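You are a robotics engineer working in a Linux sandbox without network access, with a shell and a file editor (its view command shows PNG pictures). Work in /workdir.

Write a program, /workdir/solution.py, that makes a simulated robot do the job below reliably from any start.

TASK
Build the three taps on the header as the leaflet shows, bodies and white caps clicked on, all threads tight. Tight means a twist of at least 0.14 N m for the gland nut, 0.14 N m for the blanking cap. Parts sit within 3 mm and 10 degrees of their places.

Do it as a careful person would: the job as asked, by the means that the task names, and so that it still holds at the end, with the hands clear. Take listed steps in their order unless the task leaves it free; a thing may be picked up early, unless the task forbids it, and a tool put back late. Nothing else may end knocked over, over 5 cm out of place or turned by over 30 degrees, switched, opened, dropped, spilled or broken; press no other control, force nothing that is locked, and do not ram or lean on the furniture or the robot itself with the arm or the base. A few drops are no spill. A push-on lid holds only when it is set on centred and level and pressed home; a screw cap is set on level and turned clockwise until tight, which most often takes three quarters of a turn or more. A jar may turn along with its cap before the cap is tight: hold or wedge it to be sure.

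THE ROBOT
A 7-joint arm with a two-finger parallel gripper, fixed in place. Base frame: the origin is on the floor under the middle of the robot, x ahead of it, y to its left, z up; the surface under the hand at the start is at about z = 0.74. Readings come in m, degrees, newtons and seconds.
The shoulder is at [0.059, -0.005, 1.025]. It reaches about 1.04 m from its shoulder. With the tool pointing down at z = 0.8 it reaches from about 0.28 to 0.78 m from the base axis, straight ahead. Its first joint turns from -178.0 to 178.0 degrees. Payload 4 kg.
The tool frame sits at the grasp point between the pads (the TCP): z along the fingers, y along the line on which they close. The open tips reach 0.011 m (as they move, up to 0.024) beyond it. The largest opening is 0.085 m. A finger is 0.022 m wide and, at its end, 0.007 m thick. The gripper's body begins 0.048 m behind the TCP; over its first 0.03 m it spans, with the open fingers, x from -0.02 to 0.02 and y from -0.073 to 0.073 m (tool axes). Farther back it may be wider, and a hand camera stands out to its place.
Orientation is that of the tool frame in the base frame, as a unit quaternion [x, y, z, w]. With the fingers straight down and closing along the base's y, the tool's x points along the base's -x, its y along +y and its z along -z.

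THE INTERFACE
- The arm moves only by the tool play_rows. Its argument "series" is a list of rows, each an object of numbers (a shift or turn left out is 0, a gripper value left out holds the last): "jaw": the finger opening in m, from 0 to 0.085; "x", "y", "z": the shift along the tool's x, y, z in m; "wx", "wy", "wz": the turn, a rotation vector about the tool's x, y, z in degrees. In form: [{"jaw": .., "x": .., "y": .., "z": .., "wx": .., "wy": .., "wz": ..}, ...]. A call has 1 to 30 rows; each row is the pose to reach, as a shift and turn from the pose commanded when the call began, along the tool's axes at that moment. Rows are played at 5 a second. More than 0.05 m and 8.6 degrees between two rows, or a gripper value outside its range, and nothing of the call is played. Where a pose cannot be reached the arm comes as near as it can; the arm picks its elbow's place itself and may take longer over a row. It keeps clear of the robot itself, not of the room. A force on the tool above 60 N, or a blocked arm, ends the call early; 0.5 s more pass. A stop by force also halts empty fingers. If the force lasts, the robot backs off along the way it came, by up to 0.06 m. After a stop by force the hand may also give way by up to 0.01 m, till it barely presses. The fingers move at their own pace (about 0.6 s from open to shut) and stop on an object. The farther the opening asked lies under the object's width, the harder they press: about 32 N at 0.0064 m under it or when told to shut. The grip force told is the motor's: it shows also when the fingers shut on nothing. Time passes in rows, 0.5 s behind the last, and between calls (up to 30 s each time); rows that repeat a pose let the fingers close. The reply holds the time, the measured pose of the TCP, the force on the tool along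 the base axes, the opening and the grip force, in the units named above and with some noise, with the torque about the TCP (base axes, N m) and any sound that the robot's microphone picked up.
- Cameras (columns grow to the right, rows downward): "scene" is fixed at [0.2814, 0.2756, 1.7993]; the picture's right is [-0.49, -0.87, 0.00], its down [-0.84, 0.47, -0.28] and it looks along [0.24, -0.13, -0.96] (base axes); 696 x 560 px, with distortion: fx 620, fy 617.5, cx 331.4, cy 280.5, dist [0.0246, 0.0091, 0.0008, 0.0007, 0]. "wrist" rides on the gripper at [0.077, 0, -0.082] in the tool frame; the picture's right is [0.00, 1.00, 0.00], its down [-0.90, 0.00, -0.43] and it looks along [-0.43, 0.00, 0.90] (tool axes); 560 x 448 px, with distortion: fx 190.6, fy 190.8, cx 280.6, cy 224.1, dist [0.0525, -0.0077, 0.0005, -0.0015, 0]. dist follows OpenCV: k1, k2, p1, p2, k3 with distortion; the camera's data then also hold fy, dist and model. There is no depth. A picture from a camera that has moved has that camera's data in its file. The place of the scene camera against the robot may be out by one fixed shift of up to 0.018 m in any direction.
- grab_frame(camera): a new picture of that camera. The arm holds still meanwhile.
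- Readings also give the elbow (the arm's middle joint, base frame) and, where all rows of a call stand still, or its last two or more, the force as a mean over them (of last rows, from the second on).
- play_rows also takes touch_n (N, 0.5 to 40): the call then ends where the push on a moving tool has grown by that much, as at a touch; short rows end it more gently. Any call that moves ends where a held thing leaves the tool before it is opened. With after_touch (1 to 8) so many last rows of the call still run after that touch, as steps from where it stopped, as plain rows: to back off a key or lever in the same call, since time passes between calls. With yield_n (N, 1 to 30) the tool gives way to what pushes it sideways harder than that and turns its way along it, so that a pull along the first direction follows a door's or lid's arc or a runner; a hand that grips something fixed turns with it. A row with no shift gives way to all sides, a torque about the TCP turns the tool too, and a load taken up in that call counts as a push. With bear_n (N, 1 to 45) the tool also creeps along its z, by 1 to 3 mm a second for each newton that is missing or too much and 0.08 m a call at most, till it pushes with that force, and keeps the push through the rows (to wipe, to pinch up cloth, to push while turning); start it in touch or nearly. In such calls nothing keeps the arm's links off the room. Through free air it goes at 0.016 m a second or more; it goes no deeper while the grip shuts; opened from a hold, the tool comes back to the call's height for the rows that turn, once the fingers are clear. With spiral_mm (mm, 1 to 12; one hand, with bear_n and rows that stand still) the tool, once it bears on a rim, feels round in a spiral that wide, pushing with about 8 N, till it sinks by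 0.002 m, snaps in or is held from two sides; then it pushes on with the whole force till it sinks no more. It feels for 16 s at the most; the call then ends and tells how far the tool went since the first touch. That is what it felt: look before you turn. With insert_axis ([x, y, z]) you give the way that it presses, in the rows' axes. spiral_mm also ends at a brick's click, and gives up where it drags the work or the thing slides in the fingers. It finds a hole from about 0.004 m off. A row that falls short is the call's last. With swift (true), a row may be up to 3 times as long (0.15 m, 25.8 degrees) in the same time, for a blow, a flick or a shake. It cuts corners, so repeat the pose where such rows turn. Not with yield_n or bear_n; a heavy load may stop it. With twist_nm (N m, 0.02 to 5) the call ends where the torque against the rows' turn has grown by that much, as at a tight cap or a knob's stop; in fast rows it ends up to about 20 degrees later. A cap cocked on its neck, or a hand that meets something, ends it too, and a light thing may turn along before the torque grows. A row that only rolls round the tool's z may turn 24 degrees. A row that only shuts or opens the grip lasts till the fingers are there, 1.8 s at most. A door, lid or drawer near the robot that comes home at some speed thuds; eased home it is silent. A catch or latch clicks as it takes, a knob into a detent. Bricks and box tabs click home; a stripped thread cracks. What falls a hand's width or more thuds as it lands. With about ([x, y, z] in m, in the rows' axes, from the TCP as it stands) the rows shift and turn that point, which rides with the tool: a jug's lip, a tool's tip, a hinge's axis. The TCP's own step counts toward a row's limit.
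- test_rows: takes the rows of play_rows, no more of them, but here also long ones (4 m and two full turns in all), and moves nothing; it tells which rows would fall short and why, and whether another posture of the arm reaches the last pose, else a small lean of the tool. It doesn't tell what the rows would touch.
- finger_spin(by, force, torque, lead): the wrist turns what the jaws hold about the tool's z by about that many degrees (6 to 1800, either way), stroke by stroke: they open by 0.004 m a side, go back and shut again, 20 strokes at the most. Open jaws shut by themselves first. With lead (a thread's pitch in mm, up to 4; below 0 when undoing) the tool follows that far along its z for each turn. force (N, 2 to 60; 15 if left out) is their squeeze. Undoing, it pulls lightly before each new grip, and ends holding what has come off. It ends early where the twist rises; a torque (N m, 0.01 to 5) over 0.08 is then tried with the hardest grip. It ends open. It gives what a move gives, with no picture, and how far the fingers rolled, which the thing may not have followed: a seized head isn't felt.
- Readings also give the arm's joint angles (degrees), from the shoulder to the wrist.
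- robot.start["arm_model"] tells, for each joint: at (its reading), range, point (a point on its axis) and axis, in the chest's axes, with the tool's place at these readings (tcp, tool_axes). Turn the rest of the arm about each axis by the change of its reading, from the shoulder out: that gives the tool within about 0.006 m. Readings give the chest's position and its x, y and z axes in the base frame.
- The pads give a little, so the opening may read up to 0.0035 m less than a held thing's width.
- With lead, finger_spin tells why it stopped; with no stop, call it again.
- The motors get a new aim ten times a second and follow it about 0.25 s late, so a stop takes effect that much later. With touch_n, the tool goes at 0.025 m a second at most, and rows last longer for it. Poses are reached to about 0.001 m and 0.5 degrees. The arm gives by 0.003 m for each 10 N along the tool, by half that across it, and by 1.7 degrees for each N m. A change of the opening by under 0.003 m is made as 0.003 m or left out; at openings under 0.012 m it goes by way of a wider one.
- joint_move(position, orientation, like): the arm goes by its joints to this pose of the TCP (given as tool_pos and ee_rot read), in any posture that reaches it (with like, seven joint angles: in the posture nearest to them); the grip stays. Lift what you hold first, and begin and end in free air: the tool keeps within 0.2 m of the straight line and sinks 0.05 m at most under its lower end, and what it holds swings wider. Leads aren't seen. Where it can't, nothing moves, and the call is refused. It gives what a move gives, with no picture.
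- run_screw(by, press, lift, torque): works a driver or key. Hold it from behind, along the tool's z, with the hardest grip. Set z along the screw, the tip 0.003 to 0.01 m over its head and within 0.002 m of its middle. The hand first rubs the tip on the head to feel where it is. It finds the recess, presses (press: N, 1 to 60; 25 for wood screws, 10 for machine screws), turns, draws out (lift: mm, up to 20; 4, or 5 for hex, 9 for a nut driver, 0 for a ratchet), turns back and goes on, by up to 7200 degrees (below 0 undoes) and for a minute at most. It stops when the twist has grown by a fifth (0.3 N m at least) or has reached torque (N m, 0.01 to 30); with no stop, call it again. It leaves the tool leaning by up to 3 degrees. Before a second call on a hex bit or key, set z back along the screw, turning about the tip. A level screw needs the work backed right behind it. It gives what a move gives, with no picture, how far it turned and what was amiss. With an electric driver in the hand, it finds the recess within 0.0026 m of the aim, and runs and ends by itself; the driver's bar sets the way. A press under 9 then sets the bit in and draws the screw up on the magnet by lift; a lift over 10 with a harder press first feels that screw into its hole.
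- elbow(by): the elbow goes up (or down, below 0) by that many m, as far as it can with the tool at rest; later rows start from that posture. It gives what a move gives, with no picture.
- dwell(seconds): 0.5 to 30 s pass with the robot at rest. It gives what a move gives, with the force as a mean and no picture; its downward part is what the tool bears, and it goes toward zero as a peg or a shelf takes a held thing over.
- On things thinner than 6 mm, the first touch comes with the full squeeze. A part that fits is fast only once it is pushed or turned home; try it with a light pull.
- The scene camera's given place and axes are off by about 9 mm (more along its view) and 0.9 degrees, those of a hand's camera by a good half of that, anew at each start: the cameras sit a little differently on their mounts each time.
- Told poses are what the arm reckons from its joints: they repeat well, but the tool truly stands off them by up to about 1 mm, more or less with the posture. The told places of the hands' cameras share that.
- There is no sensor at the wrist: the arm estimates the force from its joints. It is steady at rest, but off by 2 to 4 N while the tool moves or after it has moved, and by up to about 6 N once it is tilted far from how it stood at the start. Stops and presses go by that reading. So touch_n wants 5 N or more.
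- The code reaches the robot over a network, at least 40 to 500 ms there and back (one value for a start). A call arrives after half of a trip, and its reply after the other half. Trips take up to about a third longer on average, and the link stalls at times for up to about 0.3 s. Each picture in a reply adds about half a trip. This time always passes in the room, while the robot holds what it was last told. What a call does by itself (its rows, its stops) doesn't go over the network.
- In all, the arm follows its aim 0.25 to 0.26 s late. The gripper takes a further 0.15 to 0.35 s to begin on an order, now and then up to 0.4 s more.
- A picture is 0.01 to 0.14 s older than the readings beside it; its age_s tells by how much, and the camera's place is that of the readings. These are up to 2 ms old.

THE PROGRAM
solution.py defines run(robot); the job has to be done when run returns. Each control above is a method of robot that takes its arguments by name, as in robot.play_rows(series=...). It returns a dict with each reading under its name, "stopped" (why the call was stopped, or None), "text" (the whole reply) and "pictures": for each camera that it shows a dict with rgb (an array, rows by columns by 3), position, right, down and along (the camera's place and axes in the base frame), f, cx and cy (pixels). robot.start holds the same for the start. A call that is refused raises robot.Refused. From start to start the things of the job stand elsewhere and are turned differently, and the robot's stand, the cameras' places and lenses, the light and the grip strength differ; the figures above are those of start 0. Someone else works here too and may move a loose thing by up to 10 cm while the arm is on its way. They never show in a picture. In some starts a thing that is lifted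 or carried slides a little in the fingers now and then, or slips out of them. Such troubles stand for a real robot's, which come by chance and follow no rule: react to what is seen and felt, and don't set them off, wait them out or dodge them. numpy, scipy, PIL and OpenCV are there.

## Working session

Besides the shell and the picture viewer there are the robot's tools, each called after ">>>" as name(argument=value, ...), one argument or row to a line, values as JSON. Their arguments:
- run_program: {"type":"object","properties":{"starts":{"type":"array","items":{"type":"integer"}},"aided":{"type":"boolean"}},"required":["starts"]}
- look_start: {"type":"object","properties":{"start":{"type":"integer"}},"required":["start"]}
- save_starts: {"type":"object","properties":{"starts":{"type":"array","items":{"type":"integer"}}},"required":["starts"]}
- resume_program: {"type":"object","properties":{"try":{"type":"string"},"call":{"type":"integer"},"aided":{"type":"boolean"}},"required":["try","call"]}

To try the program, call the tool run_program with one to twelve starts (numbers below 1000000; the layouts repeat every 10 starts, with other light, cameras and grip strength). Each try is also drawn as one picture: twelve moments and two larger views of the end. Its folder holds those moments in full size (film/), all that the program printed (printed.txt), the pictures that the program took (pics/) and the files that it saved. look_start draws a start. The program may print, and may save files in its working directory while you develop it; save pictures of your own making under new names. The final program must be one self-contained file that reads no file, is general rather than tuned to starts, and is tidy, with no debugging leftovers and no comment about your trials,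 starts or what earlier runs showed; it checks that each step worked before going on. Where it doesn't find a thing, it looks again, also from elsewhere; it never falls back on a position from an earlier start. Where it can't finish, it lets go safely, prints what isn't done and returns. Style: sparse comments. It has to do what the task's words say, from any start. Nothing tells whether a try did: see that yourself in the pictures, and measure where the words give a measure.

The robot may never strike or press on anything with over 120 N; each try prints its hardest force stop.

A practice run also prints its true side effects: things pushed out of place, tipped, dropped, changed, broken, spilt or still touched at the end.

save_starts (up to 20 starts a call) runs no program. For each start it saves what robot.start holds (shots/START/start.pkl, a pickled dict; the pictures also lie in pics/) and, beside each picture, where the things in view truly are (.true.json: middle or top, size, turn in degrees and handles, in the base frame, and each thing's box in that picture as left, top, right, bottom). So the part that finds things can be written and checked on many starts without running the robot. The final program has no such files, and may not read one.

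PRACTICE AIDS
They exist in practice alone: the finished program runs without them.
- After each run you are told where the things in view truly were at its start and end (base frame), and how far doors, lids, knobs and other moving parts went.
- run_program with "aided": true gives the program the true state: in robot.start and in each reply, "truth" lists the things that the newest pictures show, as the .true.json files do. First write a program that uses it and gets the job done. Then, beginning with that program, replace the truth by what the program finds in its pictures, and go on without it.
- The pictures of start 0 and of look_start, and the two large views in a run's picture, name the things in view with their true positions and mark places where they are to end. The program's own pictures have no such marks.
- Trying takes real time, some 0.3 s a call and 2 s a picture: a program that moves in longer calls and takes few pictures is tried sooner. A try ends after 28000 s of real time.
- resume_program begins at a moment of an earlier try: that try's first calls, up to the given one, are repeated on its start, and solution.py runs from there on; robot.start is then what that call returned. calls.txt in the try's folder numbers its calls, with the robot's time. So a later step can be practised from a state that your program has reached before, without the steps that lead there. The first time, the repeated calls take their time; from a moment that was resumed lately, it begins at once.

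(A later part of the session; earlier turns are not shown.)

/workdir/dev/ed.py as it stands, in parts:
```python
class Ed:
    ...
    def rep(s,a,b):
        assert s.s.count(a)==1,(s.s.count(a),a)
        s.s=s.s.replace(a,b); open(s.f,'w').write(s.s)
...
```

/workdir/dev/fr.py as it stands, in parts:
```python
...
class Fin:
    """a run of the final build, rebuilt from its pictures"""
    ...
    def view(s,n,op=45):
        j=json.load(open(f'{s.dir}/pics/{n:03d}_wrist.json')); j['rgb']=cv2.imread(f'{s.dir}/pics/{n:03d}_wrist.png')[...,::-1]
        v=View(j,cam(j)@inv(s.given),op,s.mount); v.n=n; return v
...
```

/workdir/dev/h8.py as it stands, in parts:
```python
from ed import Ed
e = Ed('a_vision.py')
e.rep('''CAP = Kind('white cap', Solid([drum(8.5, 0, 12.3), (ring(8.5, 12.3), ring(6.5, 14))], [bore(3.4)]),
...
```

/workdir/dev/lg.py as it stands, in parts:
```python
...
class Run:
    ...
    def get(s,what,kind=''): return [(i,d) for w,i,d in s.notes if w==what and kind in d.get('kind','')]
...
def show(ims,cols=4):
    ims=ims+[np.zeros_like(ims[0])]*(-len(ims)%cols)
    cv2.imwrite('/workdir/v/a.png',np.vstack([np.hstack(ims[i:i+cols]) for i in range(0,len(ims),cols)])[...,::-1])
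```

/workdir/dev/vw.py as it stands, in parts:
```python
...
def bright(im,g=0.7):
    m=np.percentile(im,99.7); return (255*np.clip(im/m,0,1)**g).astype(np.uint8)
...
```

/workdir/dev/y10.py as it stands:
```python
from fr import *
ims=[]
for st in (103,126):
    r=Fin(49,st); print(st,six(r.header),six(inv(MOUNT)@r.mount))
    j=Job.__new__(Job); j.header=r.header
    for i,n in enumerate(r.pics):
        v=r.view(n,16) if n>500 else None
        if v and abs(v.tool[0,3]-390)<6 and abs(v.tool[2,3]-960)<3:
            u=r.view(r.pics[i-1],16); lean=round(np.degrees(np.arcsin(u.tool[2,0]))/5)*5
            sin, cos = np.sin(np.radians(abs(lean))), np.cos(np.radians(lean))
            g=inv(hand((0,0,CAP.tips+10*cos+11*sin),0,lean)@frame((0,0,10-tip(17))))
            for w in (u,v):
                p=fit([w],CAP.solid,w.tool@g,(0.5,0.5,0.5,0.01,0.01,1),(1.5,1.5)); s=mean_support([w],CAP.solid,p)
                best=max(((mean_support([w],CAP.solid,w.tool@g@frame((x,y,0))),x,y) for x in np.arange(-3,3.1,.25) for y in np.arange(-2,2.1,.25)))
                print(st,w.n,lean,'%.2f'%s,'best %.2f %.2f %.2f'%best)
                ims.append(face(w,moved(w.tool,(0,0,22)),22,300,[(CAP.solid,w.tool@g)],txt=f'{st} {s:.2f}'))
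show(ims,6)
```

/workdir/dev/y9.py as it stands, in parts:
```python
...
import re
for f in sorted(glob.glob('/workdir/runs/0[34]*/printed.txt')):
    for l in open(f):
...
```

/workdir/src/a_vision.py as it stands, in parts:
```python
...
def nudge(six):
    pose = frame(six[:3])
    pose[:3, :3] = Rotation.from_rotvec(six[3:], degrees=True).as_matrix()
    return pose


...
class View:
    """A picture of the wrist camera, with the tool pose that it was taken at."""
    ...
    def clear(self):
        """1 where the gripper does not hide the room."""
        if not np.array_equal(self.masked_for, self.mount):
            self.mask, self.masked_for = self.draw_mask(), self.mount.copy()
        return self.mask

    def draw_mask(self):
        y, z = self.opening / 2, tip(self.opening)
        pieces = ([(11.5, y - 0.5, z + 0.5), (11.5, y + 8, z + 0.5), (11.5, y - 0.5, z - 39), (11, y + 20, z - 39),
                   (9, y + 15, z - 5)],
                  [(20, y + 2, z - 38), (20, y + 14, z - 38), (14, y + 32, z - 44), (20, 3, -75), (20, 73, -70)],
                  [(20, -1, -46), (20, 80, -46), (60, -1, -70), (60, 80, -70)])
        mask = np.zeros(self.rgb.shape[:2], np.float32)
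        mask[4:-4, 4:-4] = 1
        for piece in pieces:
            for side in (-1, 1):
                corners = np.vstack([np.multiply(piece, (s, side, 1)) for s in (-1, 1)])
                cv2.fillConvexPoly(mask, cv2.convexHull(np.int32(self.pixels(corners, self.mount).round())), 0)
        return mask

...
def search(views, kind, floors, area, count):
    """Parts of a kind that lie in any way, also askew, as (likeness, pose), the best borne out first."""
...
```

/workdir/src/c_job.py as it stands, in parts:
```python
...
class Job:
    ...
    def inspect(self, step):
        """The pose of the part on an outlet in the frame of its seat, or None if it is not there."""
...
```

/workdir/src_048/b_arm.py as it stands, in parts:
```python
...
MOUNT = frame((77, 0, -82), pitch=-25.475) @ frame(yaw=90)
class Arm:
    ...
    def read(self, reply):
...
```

View /workdir/v/ends.png

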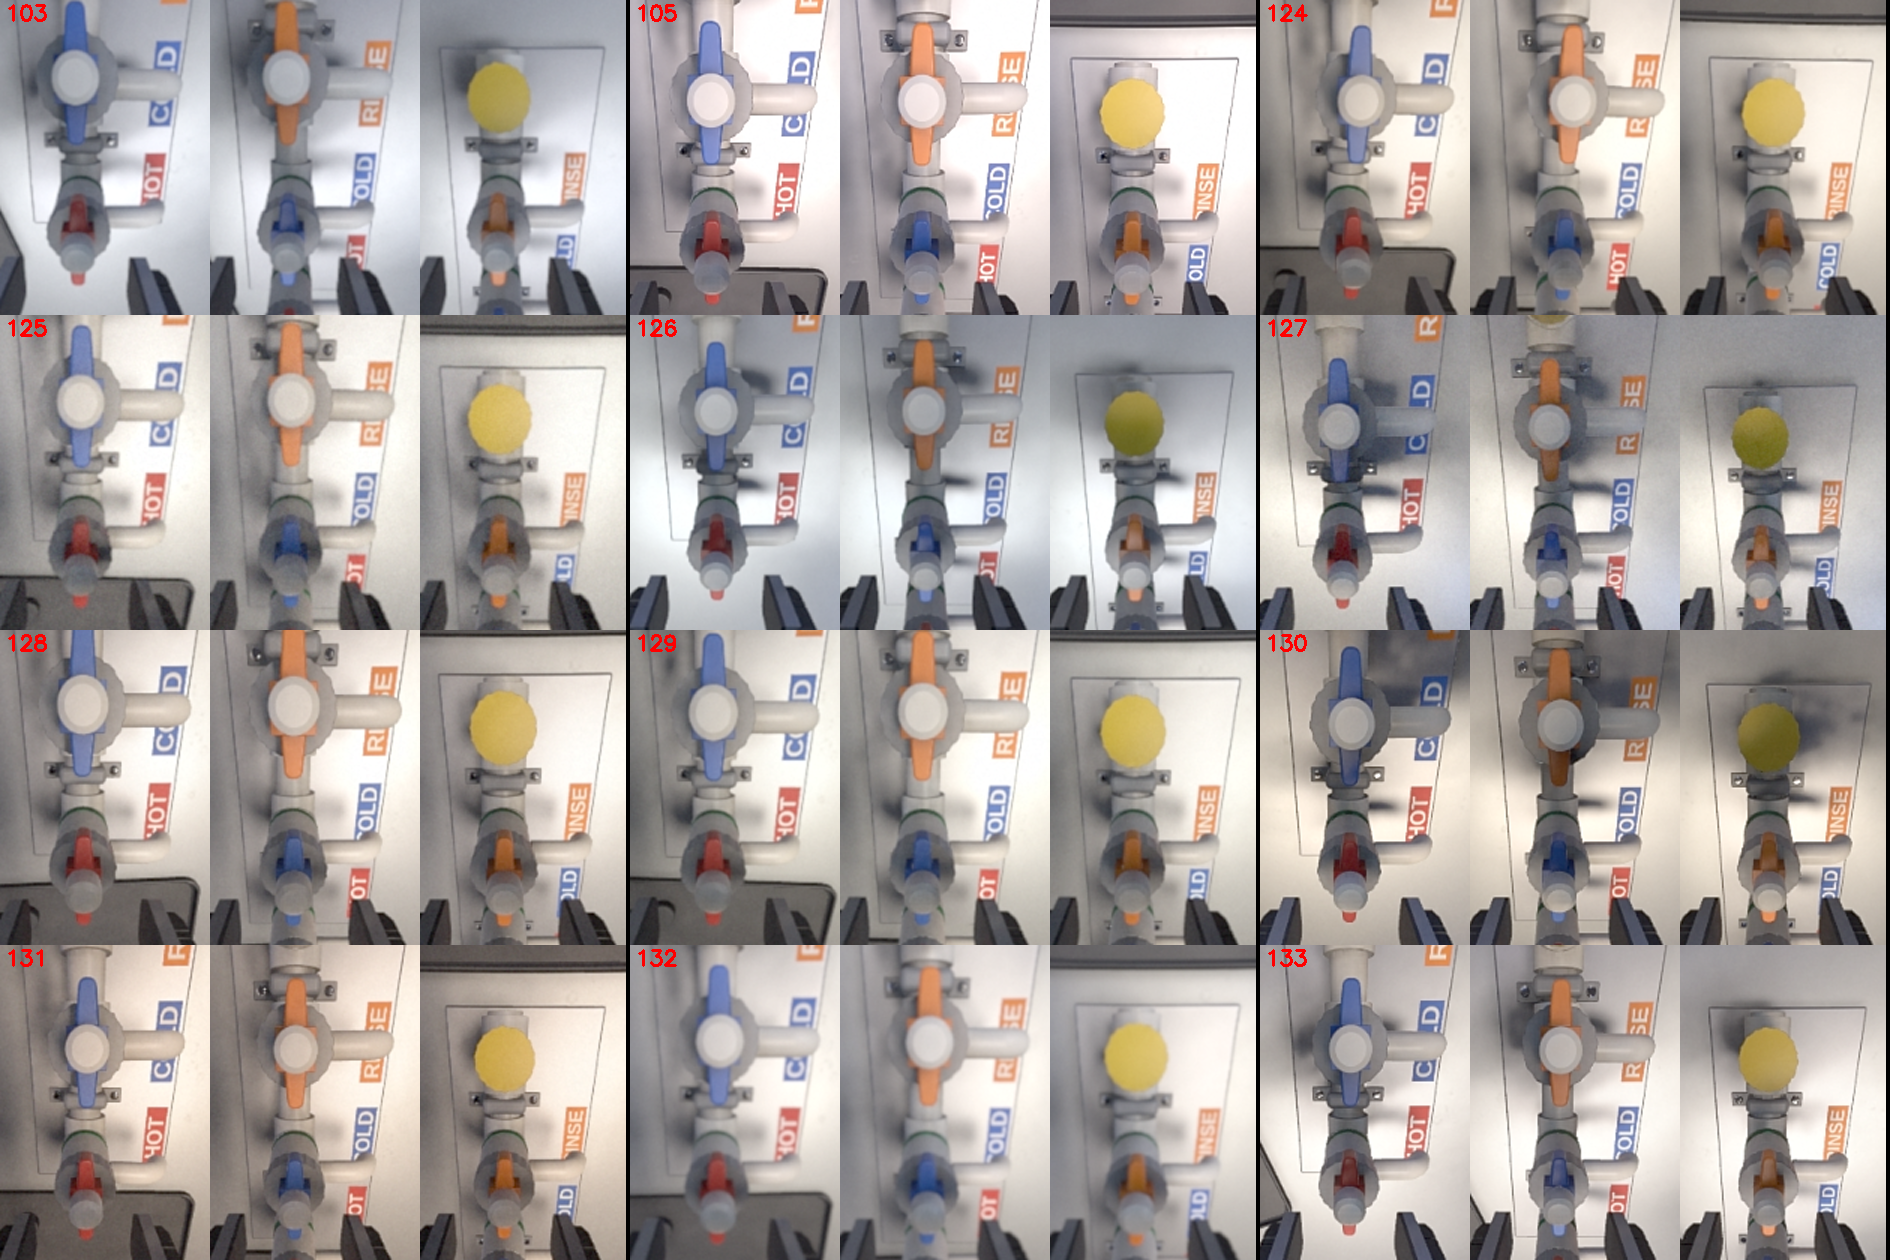

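View /workdir/v/a.png

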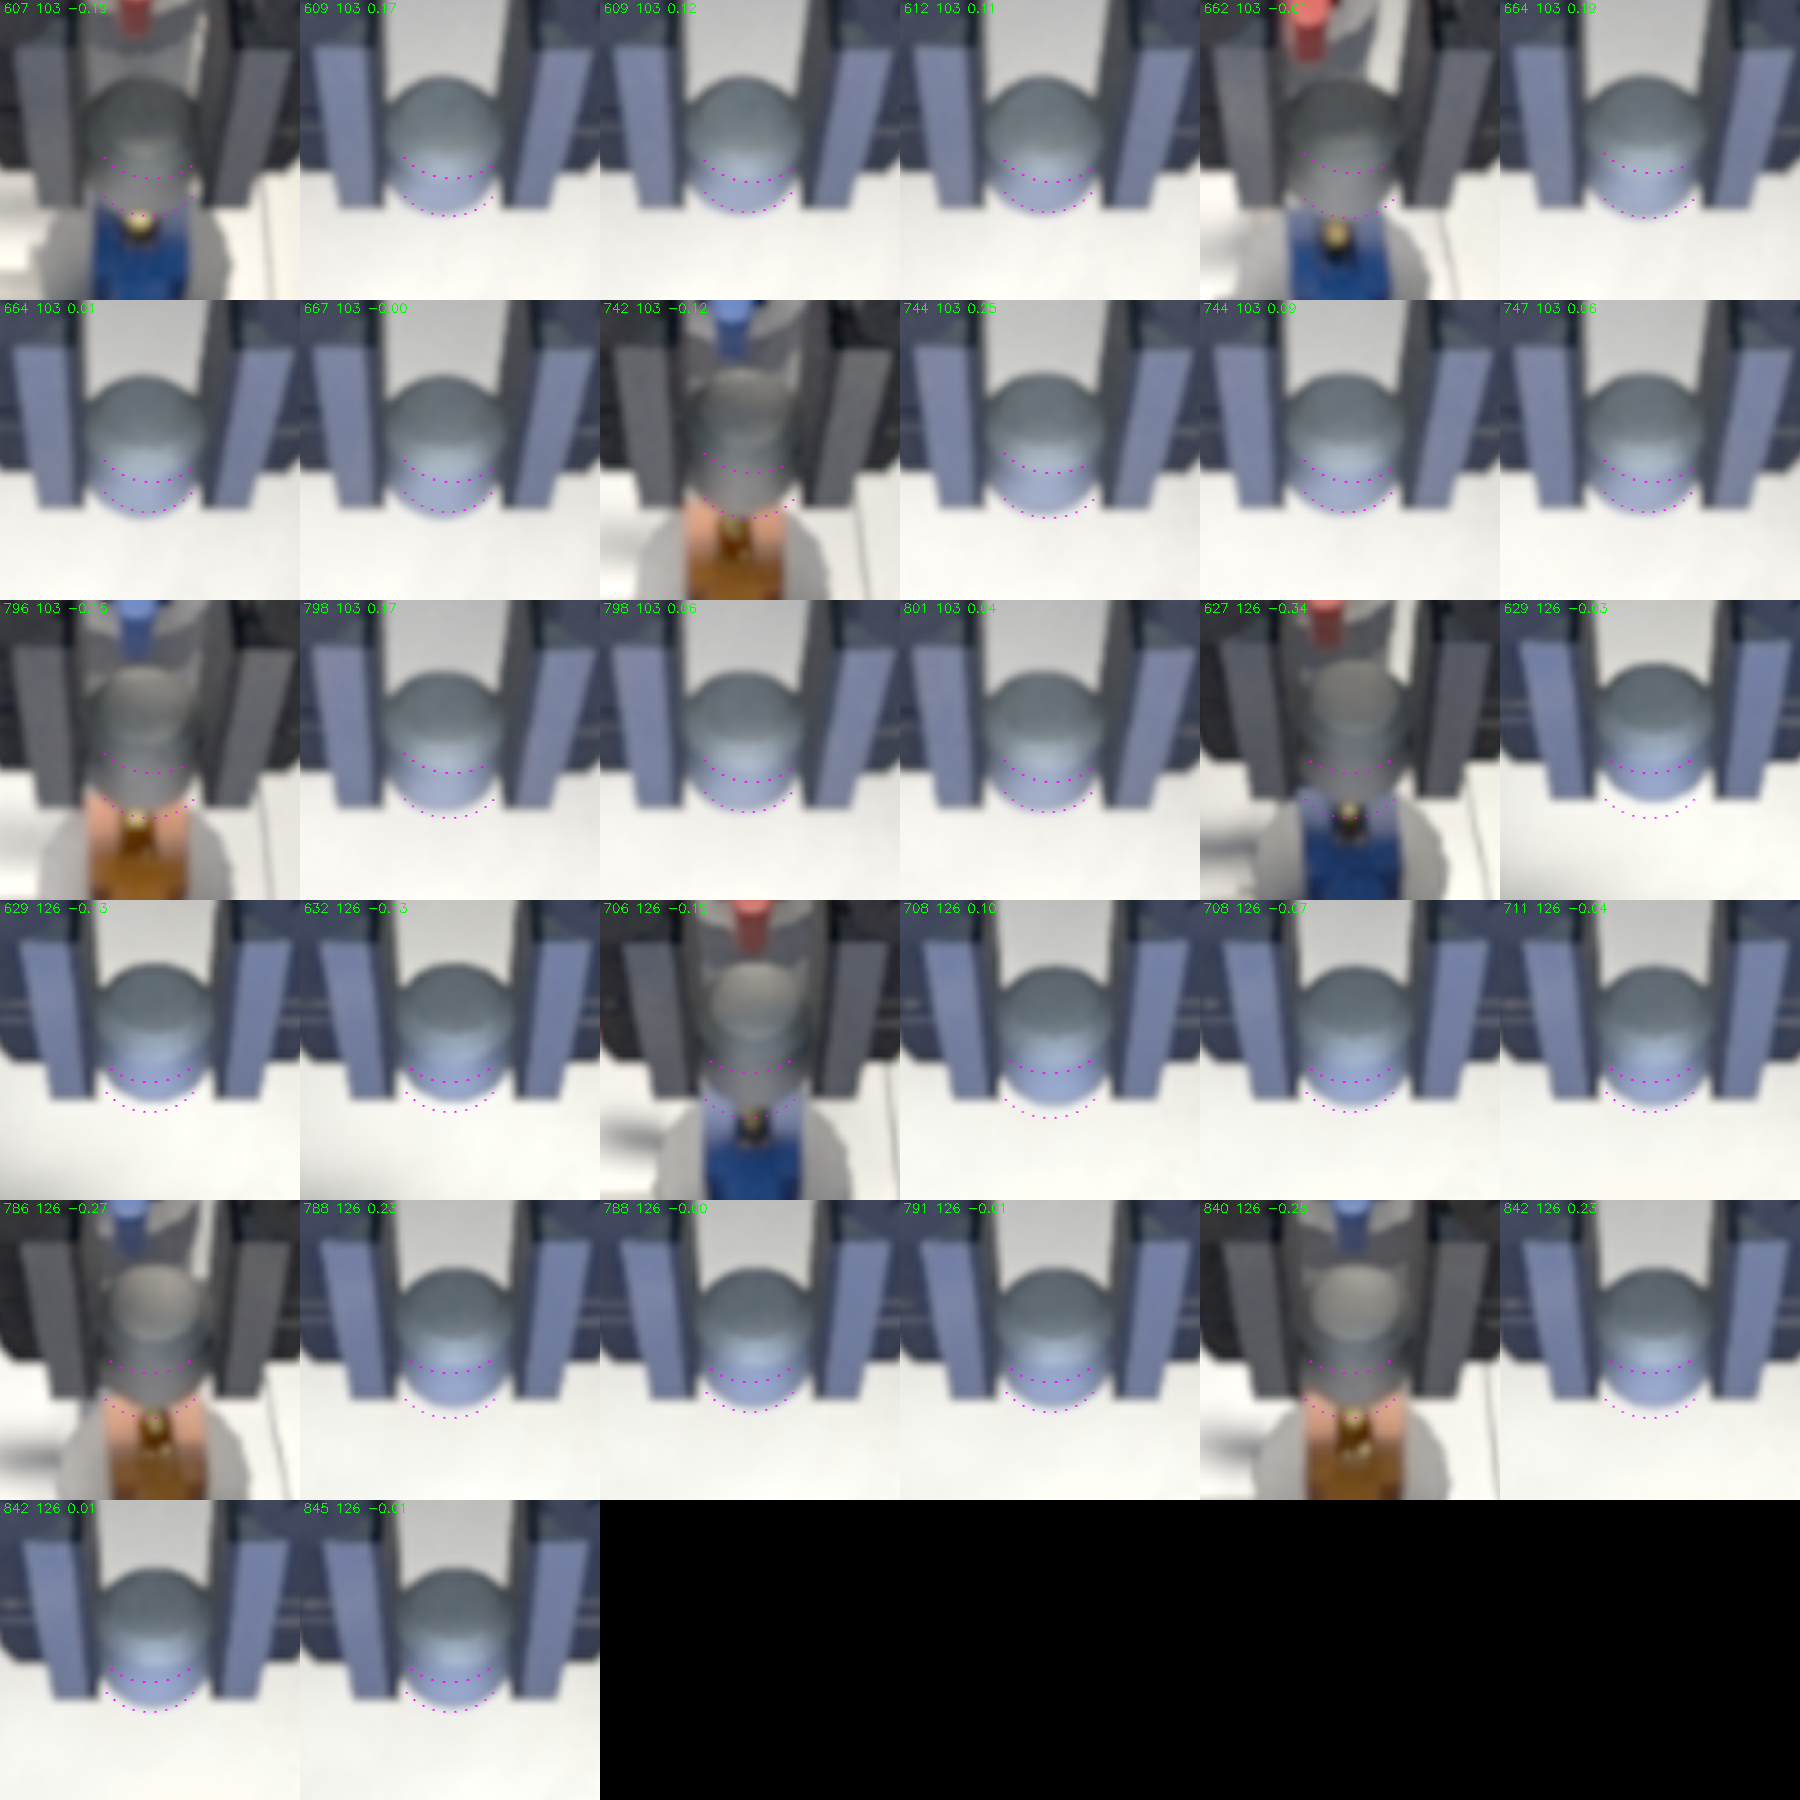

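```bash
cd /workdir/dev && cat > y11.py <<'E'
from fr import *
import re,inspect,textwrap,a_vision
M=[]
for f in sorted(glob.glob('/workdir/runs/0[34]*/printed.txt')):
    m=re.search(r'mount \[([^\]]*)\]',open(f).read())
    if m:
        x=np.array(eval(m.group(1))); c=(MOUNT@nudge(x))[:3,3]; M.append((np.degrees(np.arctan2(c[0]-60,-70-c[2])),f.split('/')[-2],x[:3]))
M.sort(key=lambda m:m[0]); print(np.std([m[2] for m in M],0)); 
for m in M[:8]+M[-3:]: print(m)
src=textwrap.dedent(inspect.getsource(View.draw_mask)).replace('(60, -1, -70), (60, 80, -70)','(35, -1, -70), (35, 80, -70)')
ns=dict(vars(a_vision)); exec(src,ns)
vs=[Fin(49,126).view(629,16),Fin(49,103).view(609,16)]
for m in (M[0],M[1],M[len(M)//2],M[-1],M[-2],M[-4]):
    R=Run(*m[1].split('_start')); vs.append(R.view(R.get('inspect')[3][0]))
vs.append(R.view(R.pics[2]))
ims=[]
for v in vs:
    im=bright(v.rgb,.55).copy()
    for mk,col in ((v.draw_mask(),(255,0,0)),(ns['draw_mask'](v),(0,255,0))):
        cv2.drawContours(im,cv2.findContours(np.uint8(mk),cv2.RETR_LIST,cv2.CHAIN_APPROX_NONE)[0],-1,col,1)
    ims.append(im)
show(ims,3)
E
python y11.py
```

```text
[3.4 3.  5.6]
(np.float64(40.52687430089732), '036_start90', array([ 1.4,  3.9, -5.1]))
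(np.float64(40.614285479105334), '045_start222', array([-4.5,  3.8, -5.4]))
(np.float64(40.88069310487839), '044_start207', array([ 1.1,  2.9, -8.2]))
(np.float64(40.953573272250665), '045_start207', array([ 1.2,  2.9, -8. ]))
(np.float64(42.83768321413083), '035_start67', array([ 6. ,  2.5, -6.5]))
(np.float64(44.1823203467237), '037_start94', array([ -1.5,   0.3, -11. ]))
(np.float64(44.72096745368892), '036_start72', array([ 1.4,  2.7, -3.4]))
(np.float64(44.81948061178462), '037_start83', array([ 6.3,  3.6, -0.5]))
(np.float64(89.11888332933967), '044_start212', array([ 0.7, -5.8, 10.2]))
(np.float64(92.92409801036578), '031_start59', array([-2.5, -1.9, 13.1]))
(np.float64(105.80359638580477), '044_start208', array([-1.2, -0.3, 16.4]))
```

View /workdir/v/a.png

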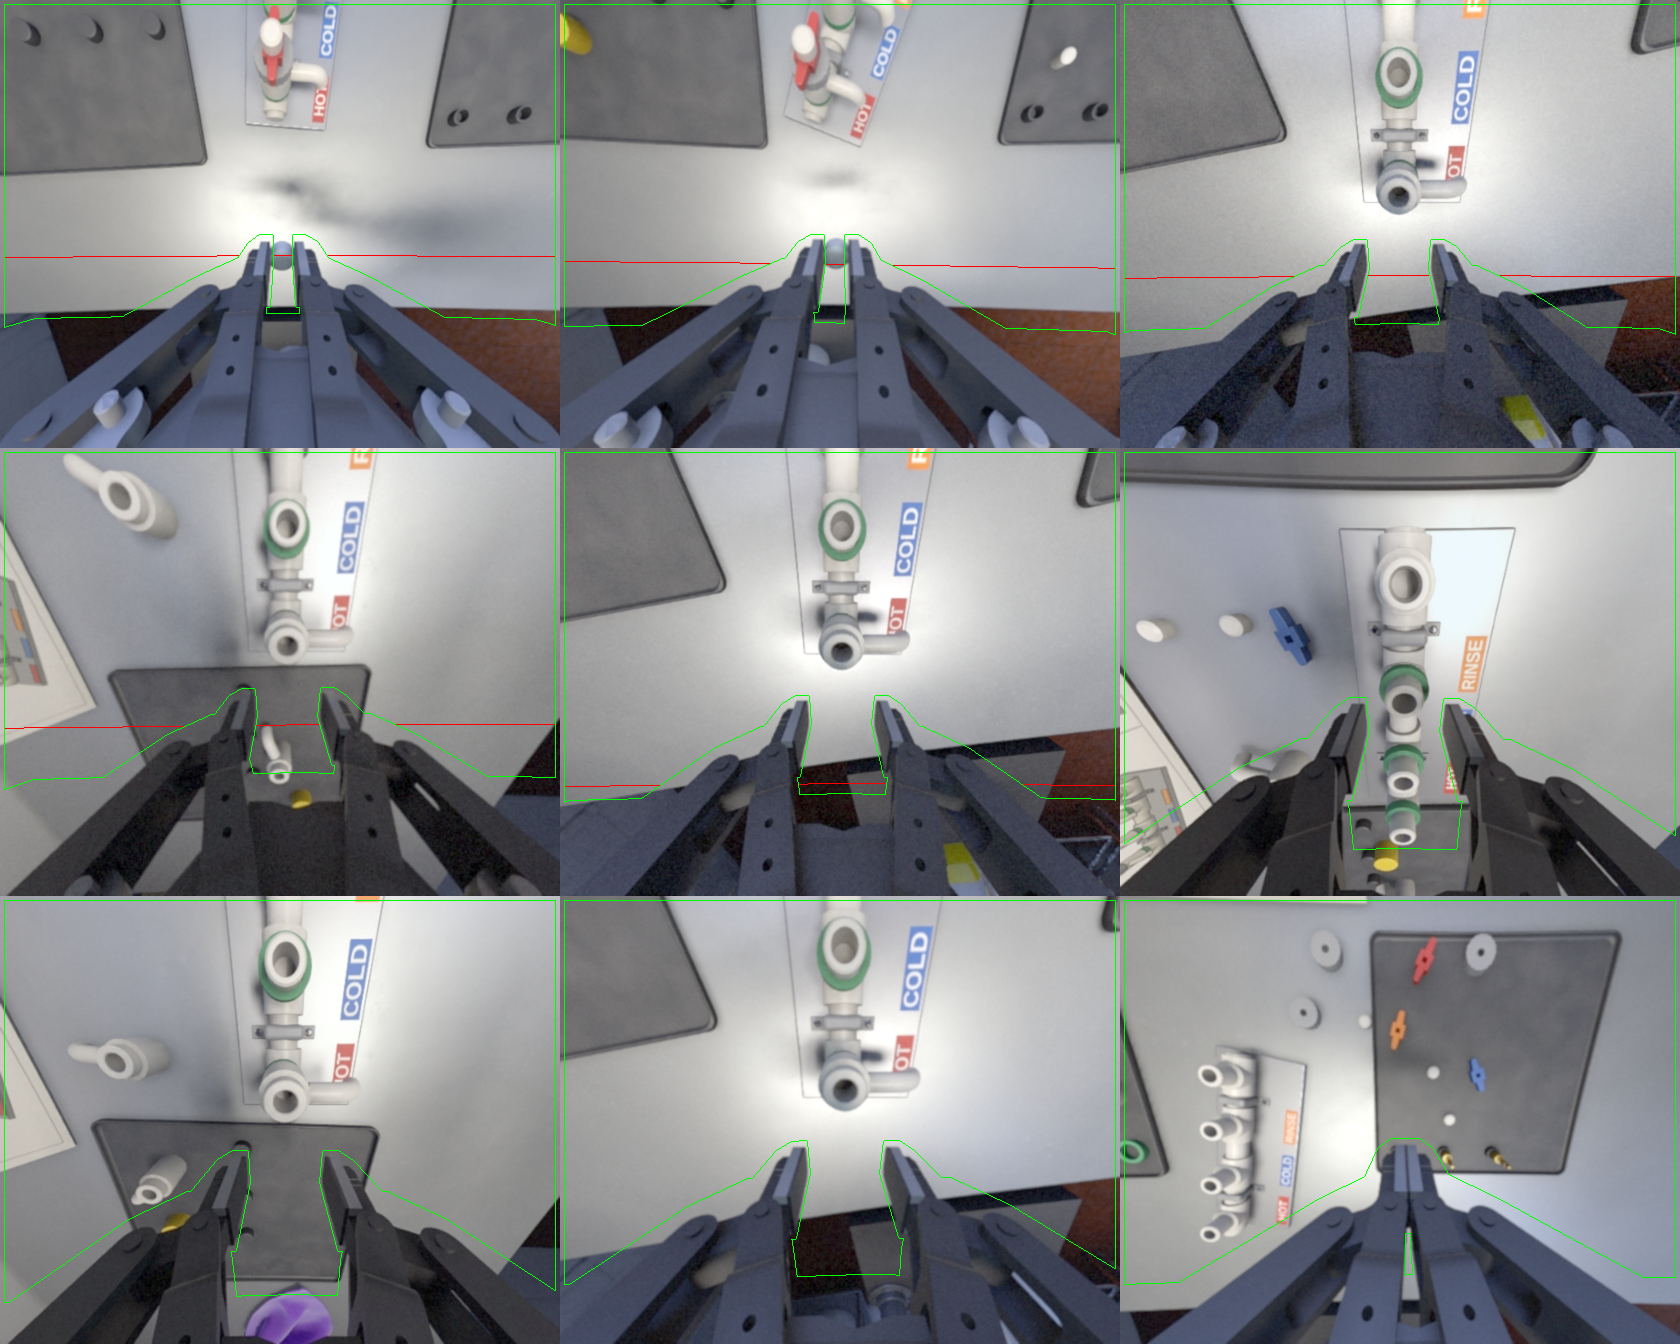

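```bash
cd /workdir/dev && python - <<'E'
from ed import Ed
Ed('a_vision.py').rep('(60, -1, -70), (60, 80, -70)','(35, -1, -70), (35, 80, -70)')
E
python y10.py | awk '$3!=10' ; cd .. && src/final && python -m py_compile solution.py && cp -r src src_050
```

```text
103 [608.7 -63.3 810.4   0.    0.  -19.7] [ 5.3  6.2 -1.   0.  -0.4 -0.5]
103 607 5 0.20 best 0.24 0.25 -1.25
103 609 5 0.45 best 0.46 0.25 -0.75
103 662 0 0.17 best 0.23 0.25 -1.25
103 664 0 0.46 best 0.49 0.25 -1.25
103 742 0 0.10 best 0.18 -1.00 -1.50
103 744 0 0.50 best 0.51 -0.25 -0.75
103 796 0 0.08 best 0.24 -2.00 2.00
103 798 0 0.46 best 0.50 -0.50 -1.25
126 [628.9  19.6 810.5  -0.   -0.   -4.8] [ 0.3  5.9 -8.2  0.2 -0.7  0.1]
126 627 0 -0.19 best 0.25 -2.75 0.75
126 629 0 0.04 best 0.48 -2.25 0.75
126 706 0 -0.28 best 0.26 -2.25 0.75
126 708 0 0.19 best 0.43 -1.75 0.75
126 786 0 -0.10 best 0.24 -1.75 0.50
126 788 0 0.47 best 0.48 -1.25 0.75
126 840 0 -0.28 best 0.26 -2.00 0.75
126 842 0 0.45 best 0.47 -1.25 1.00
unused run
1589 lines
```

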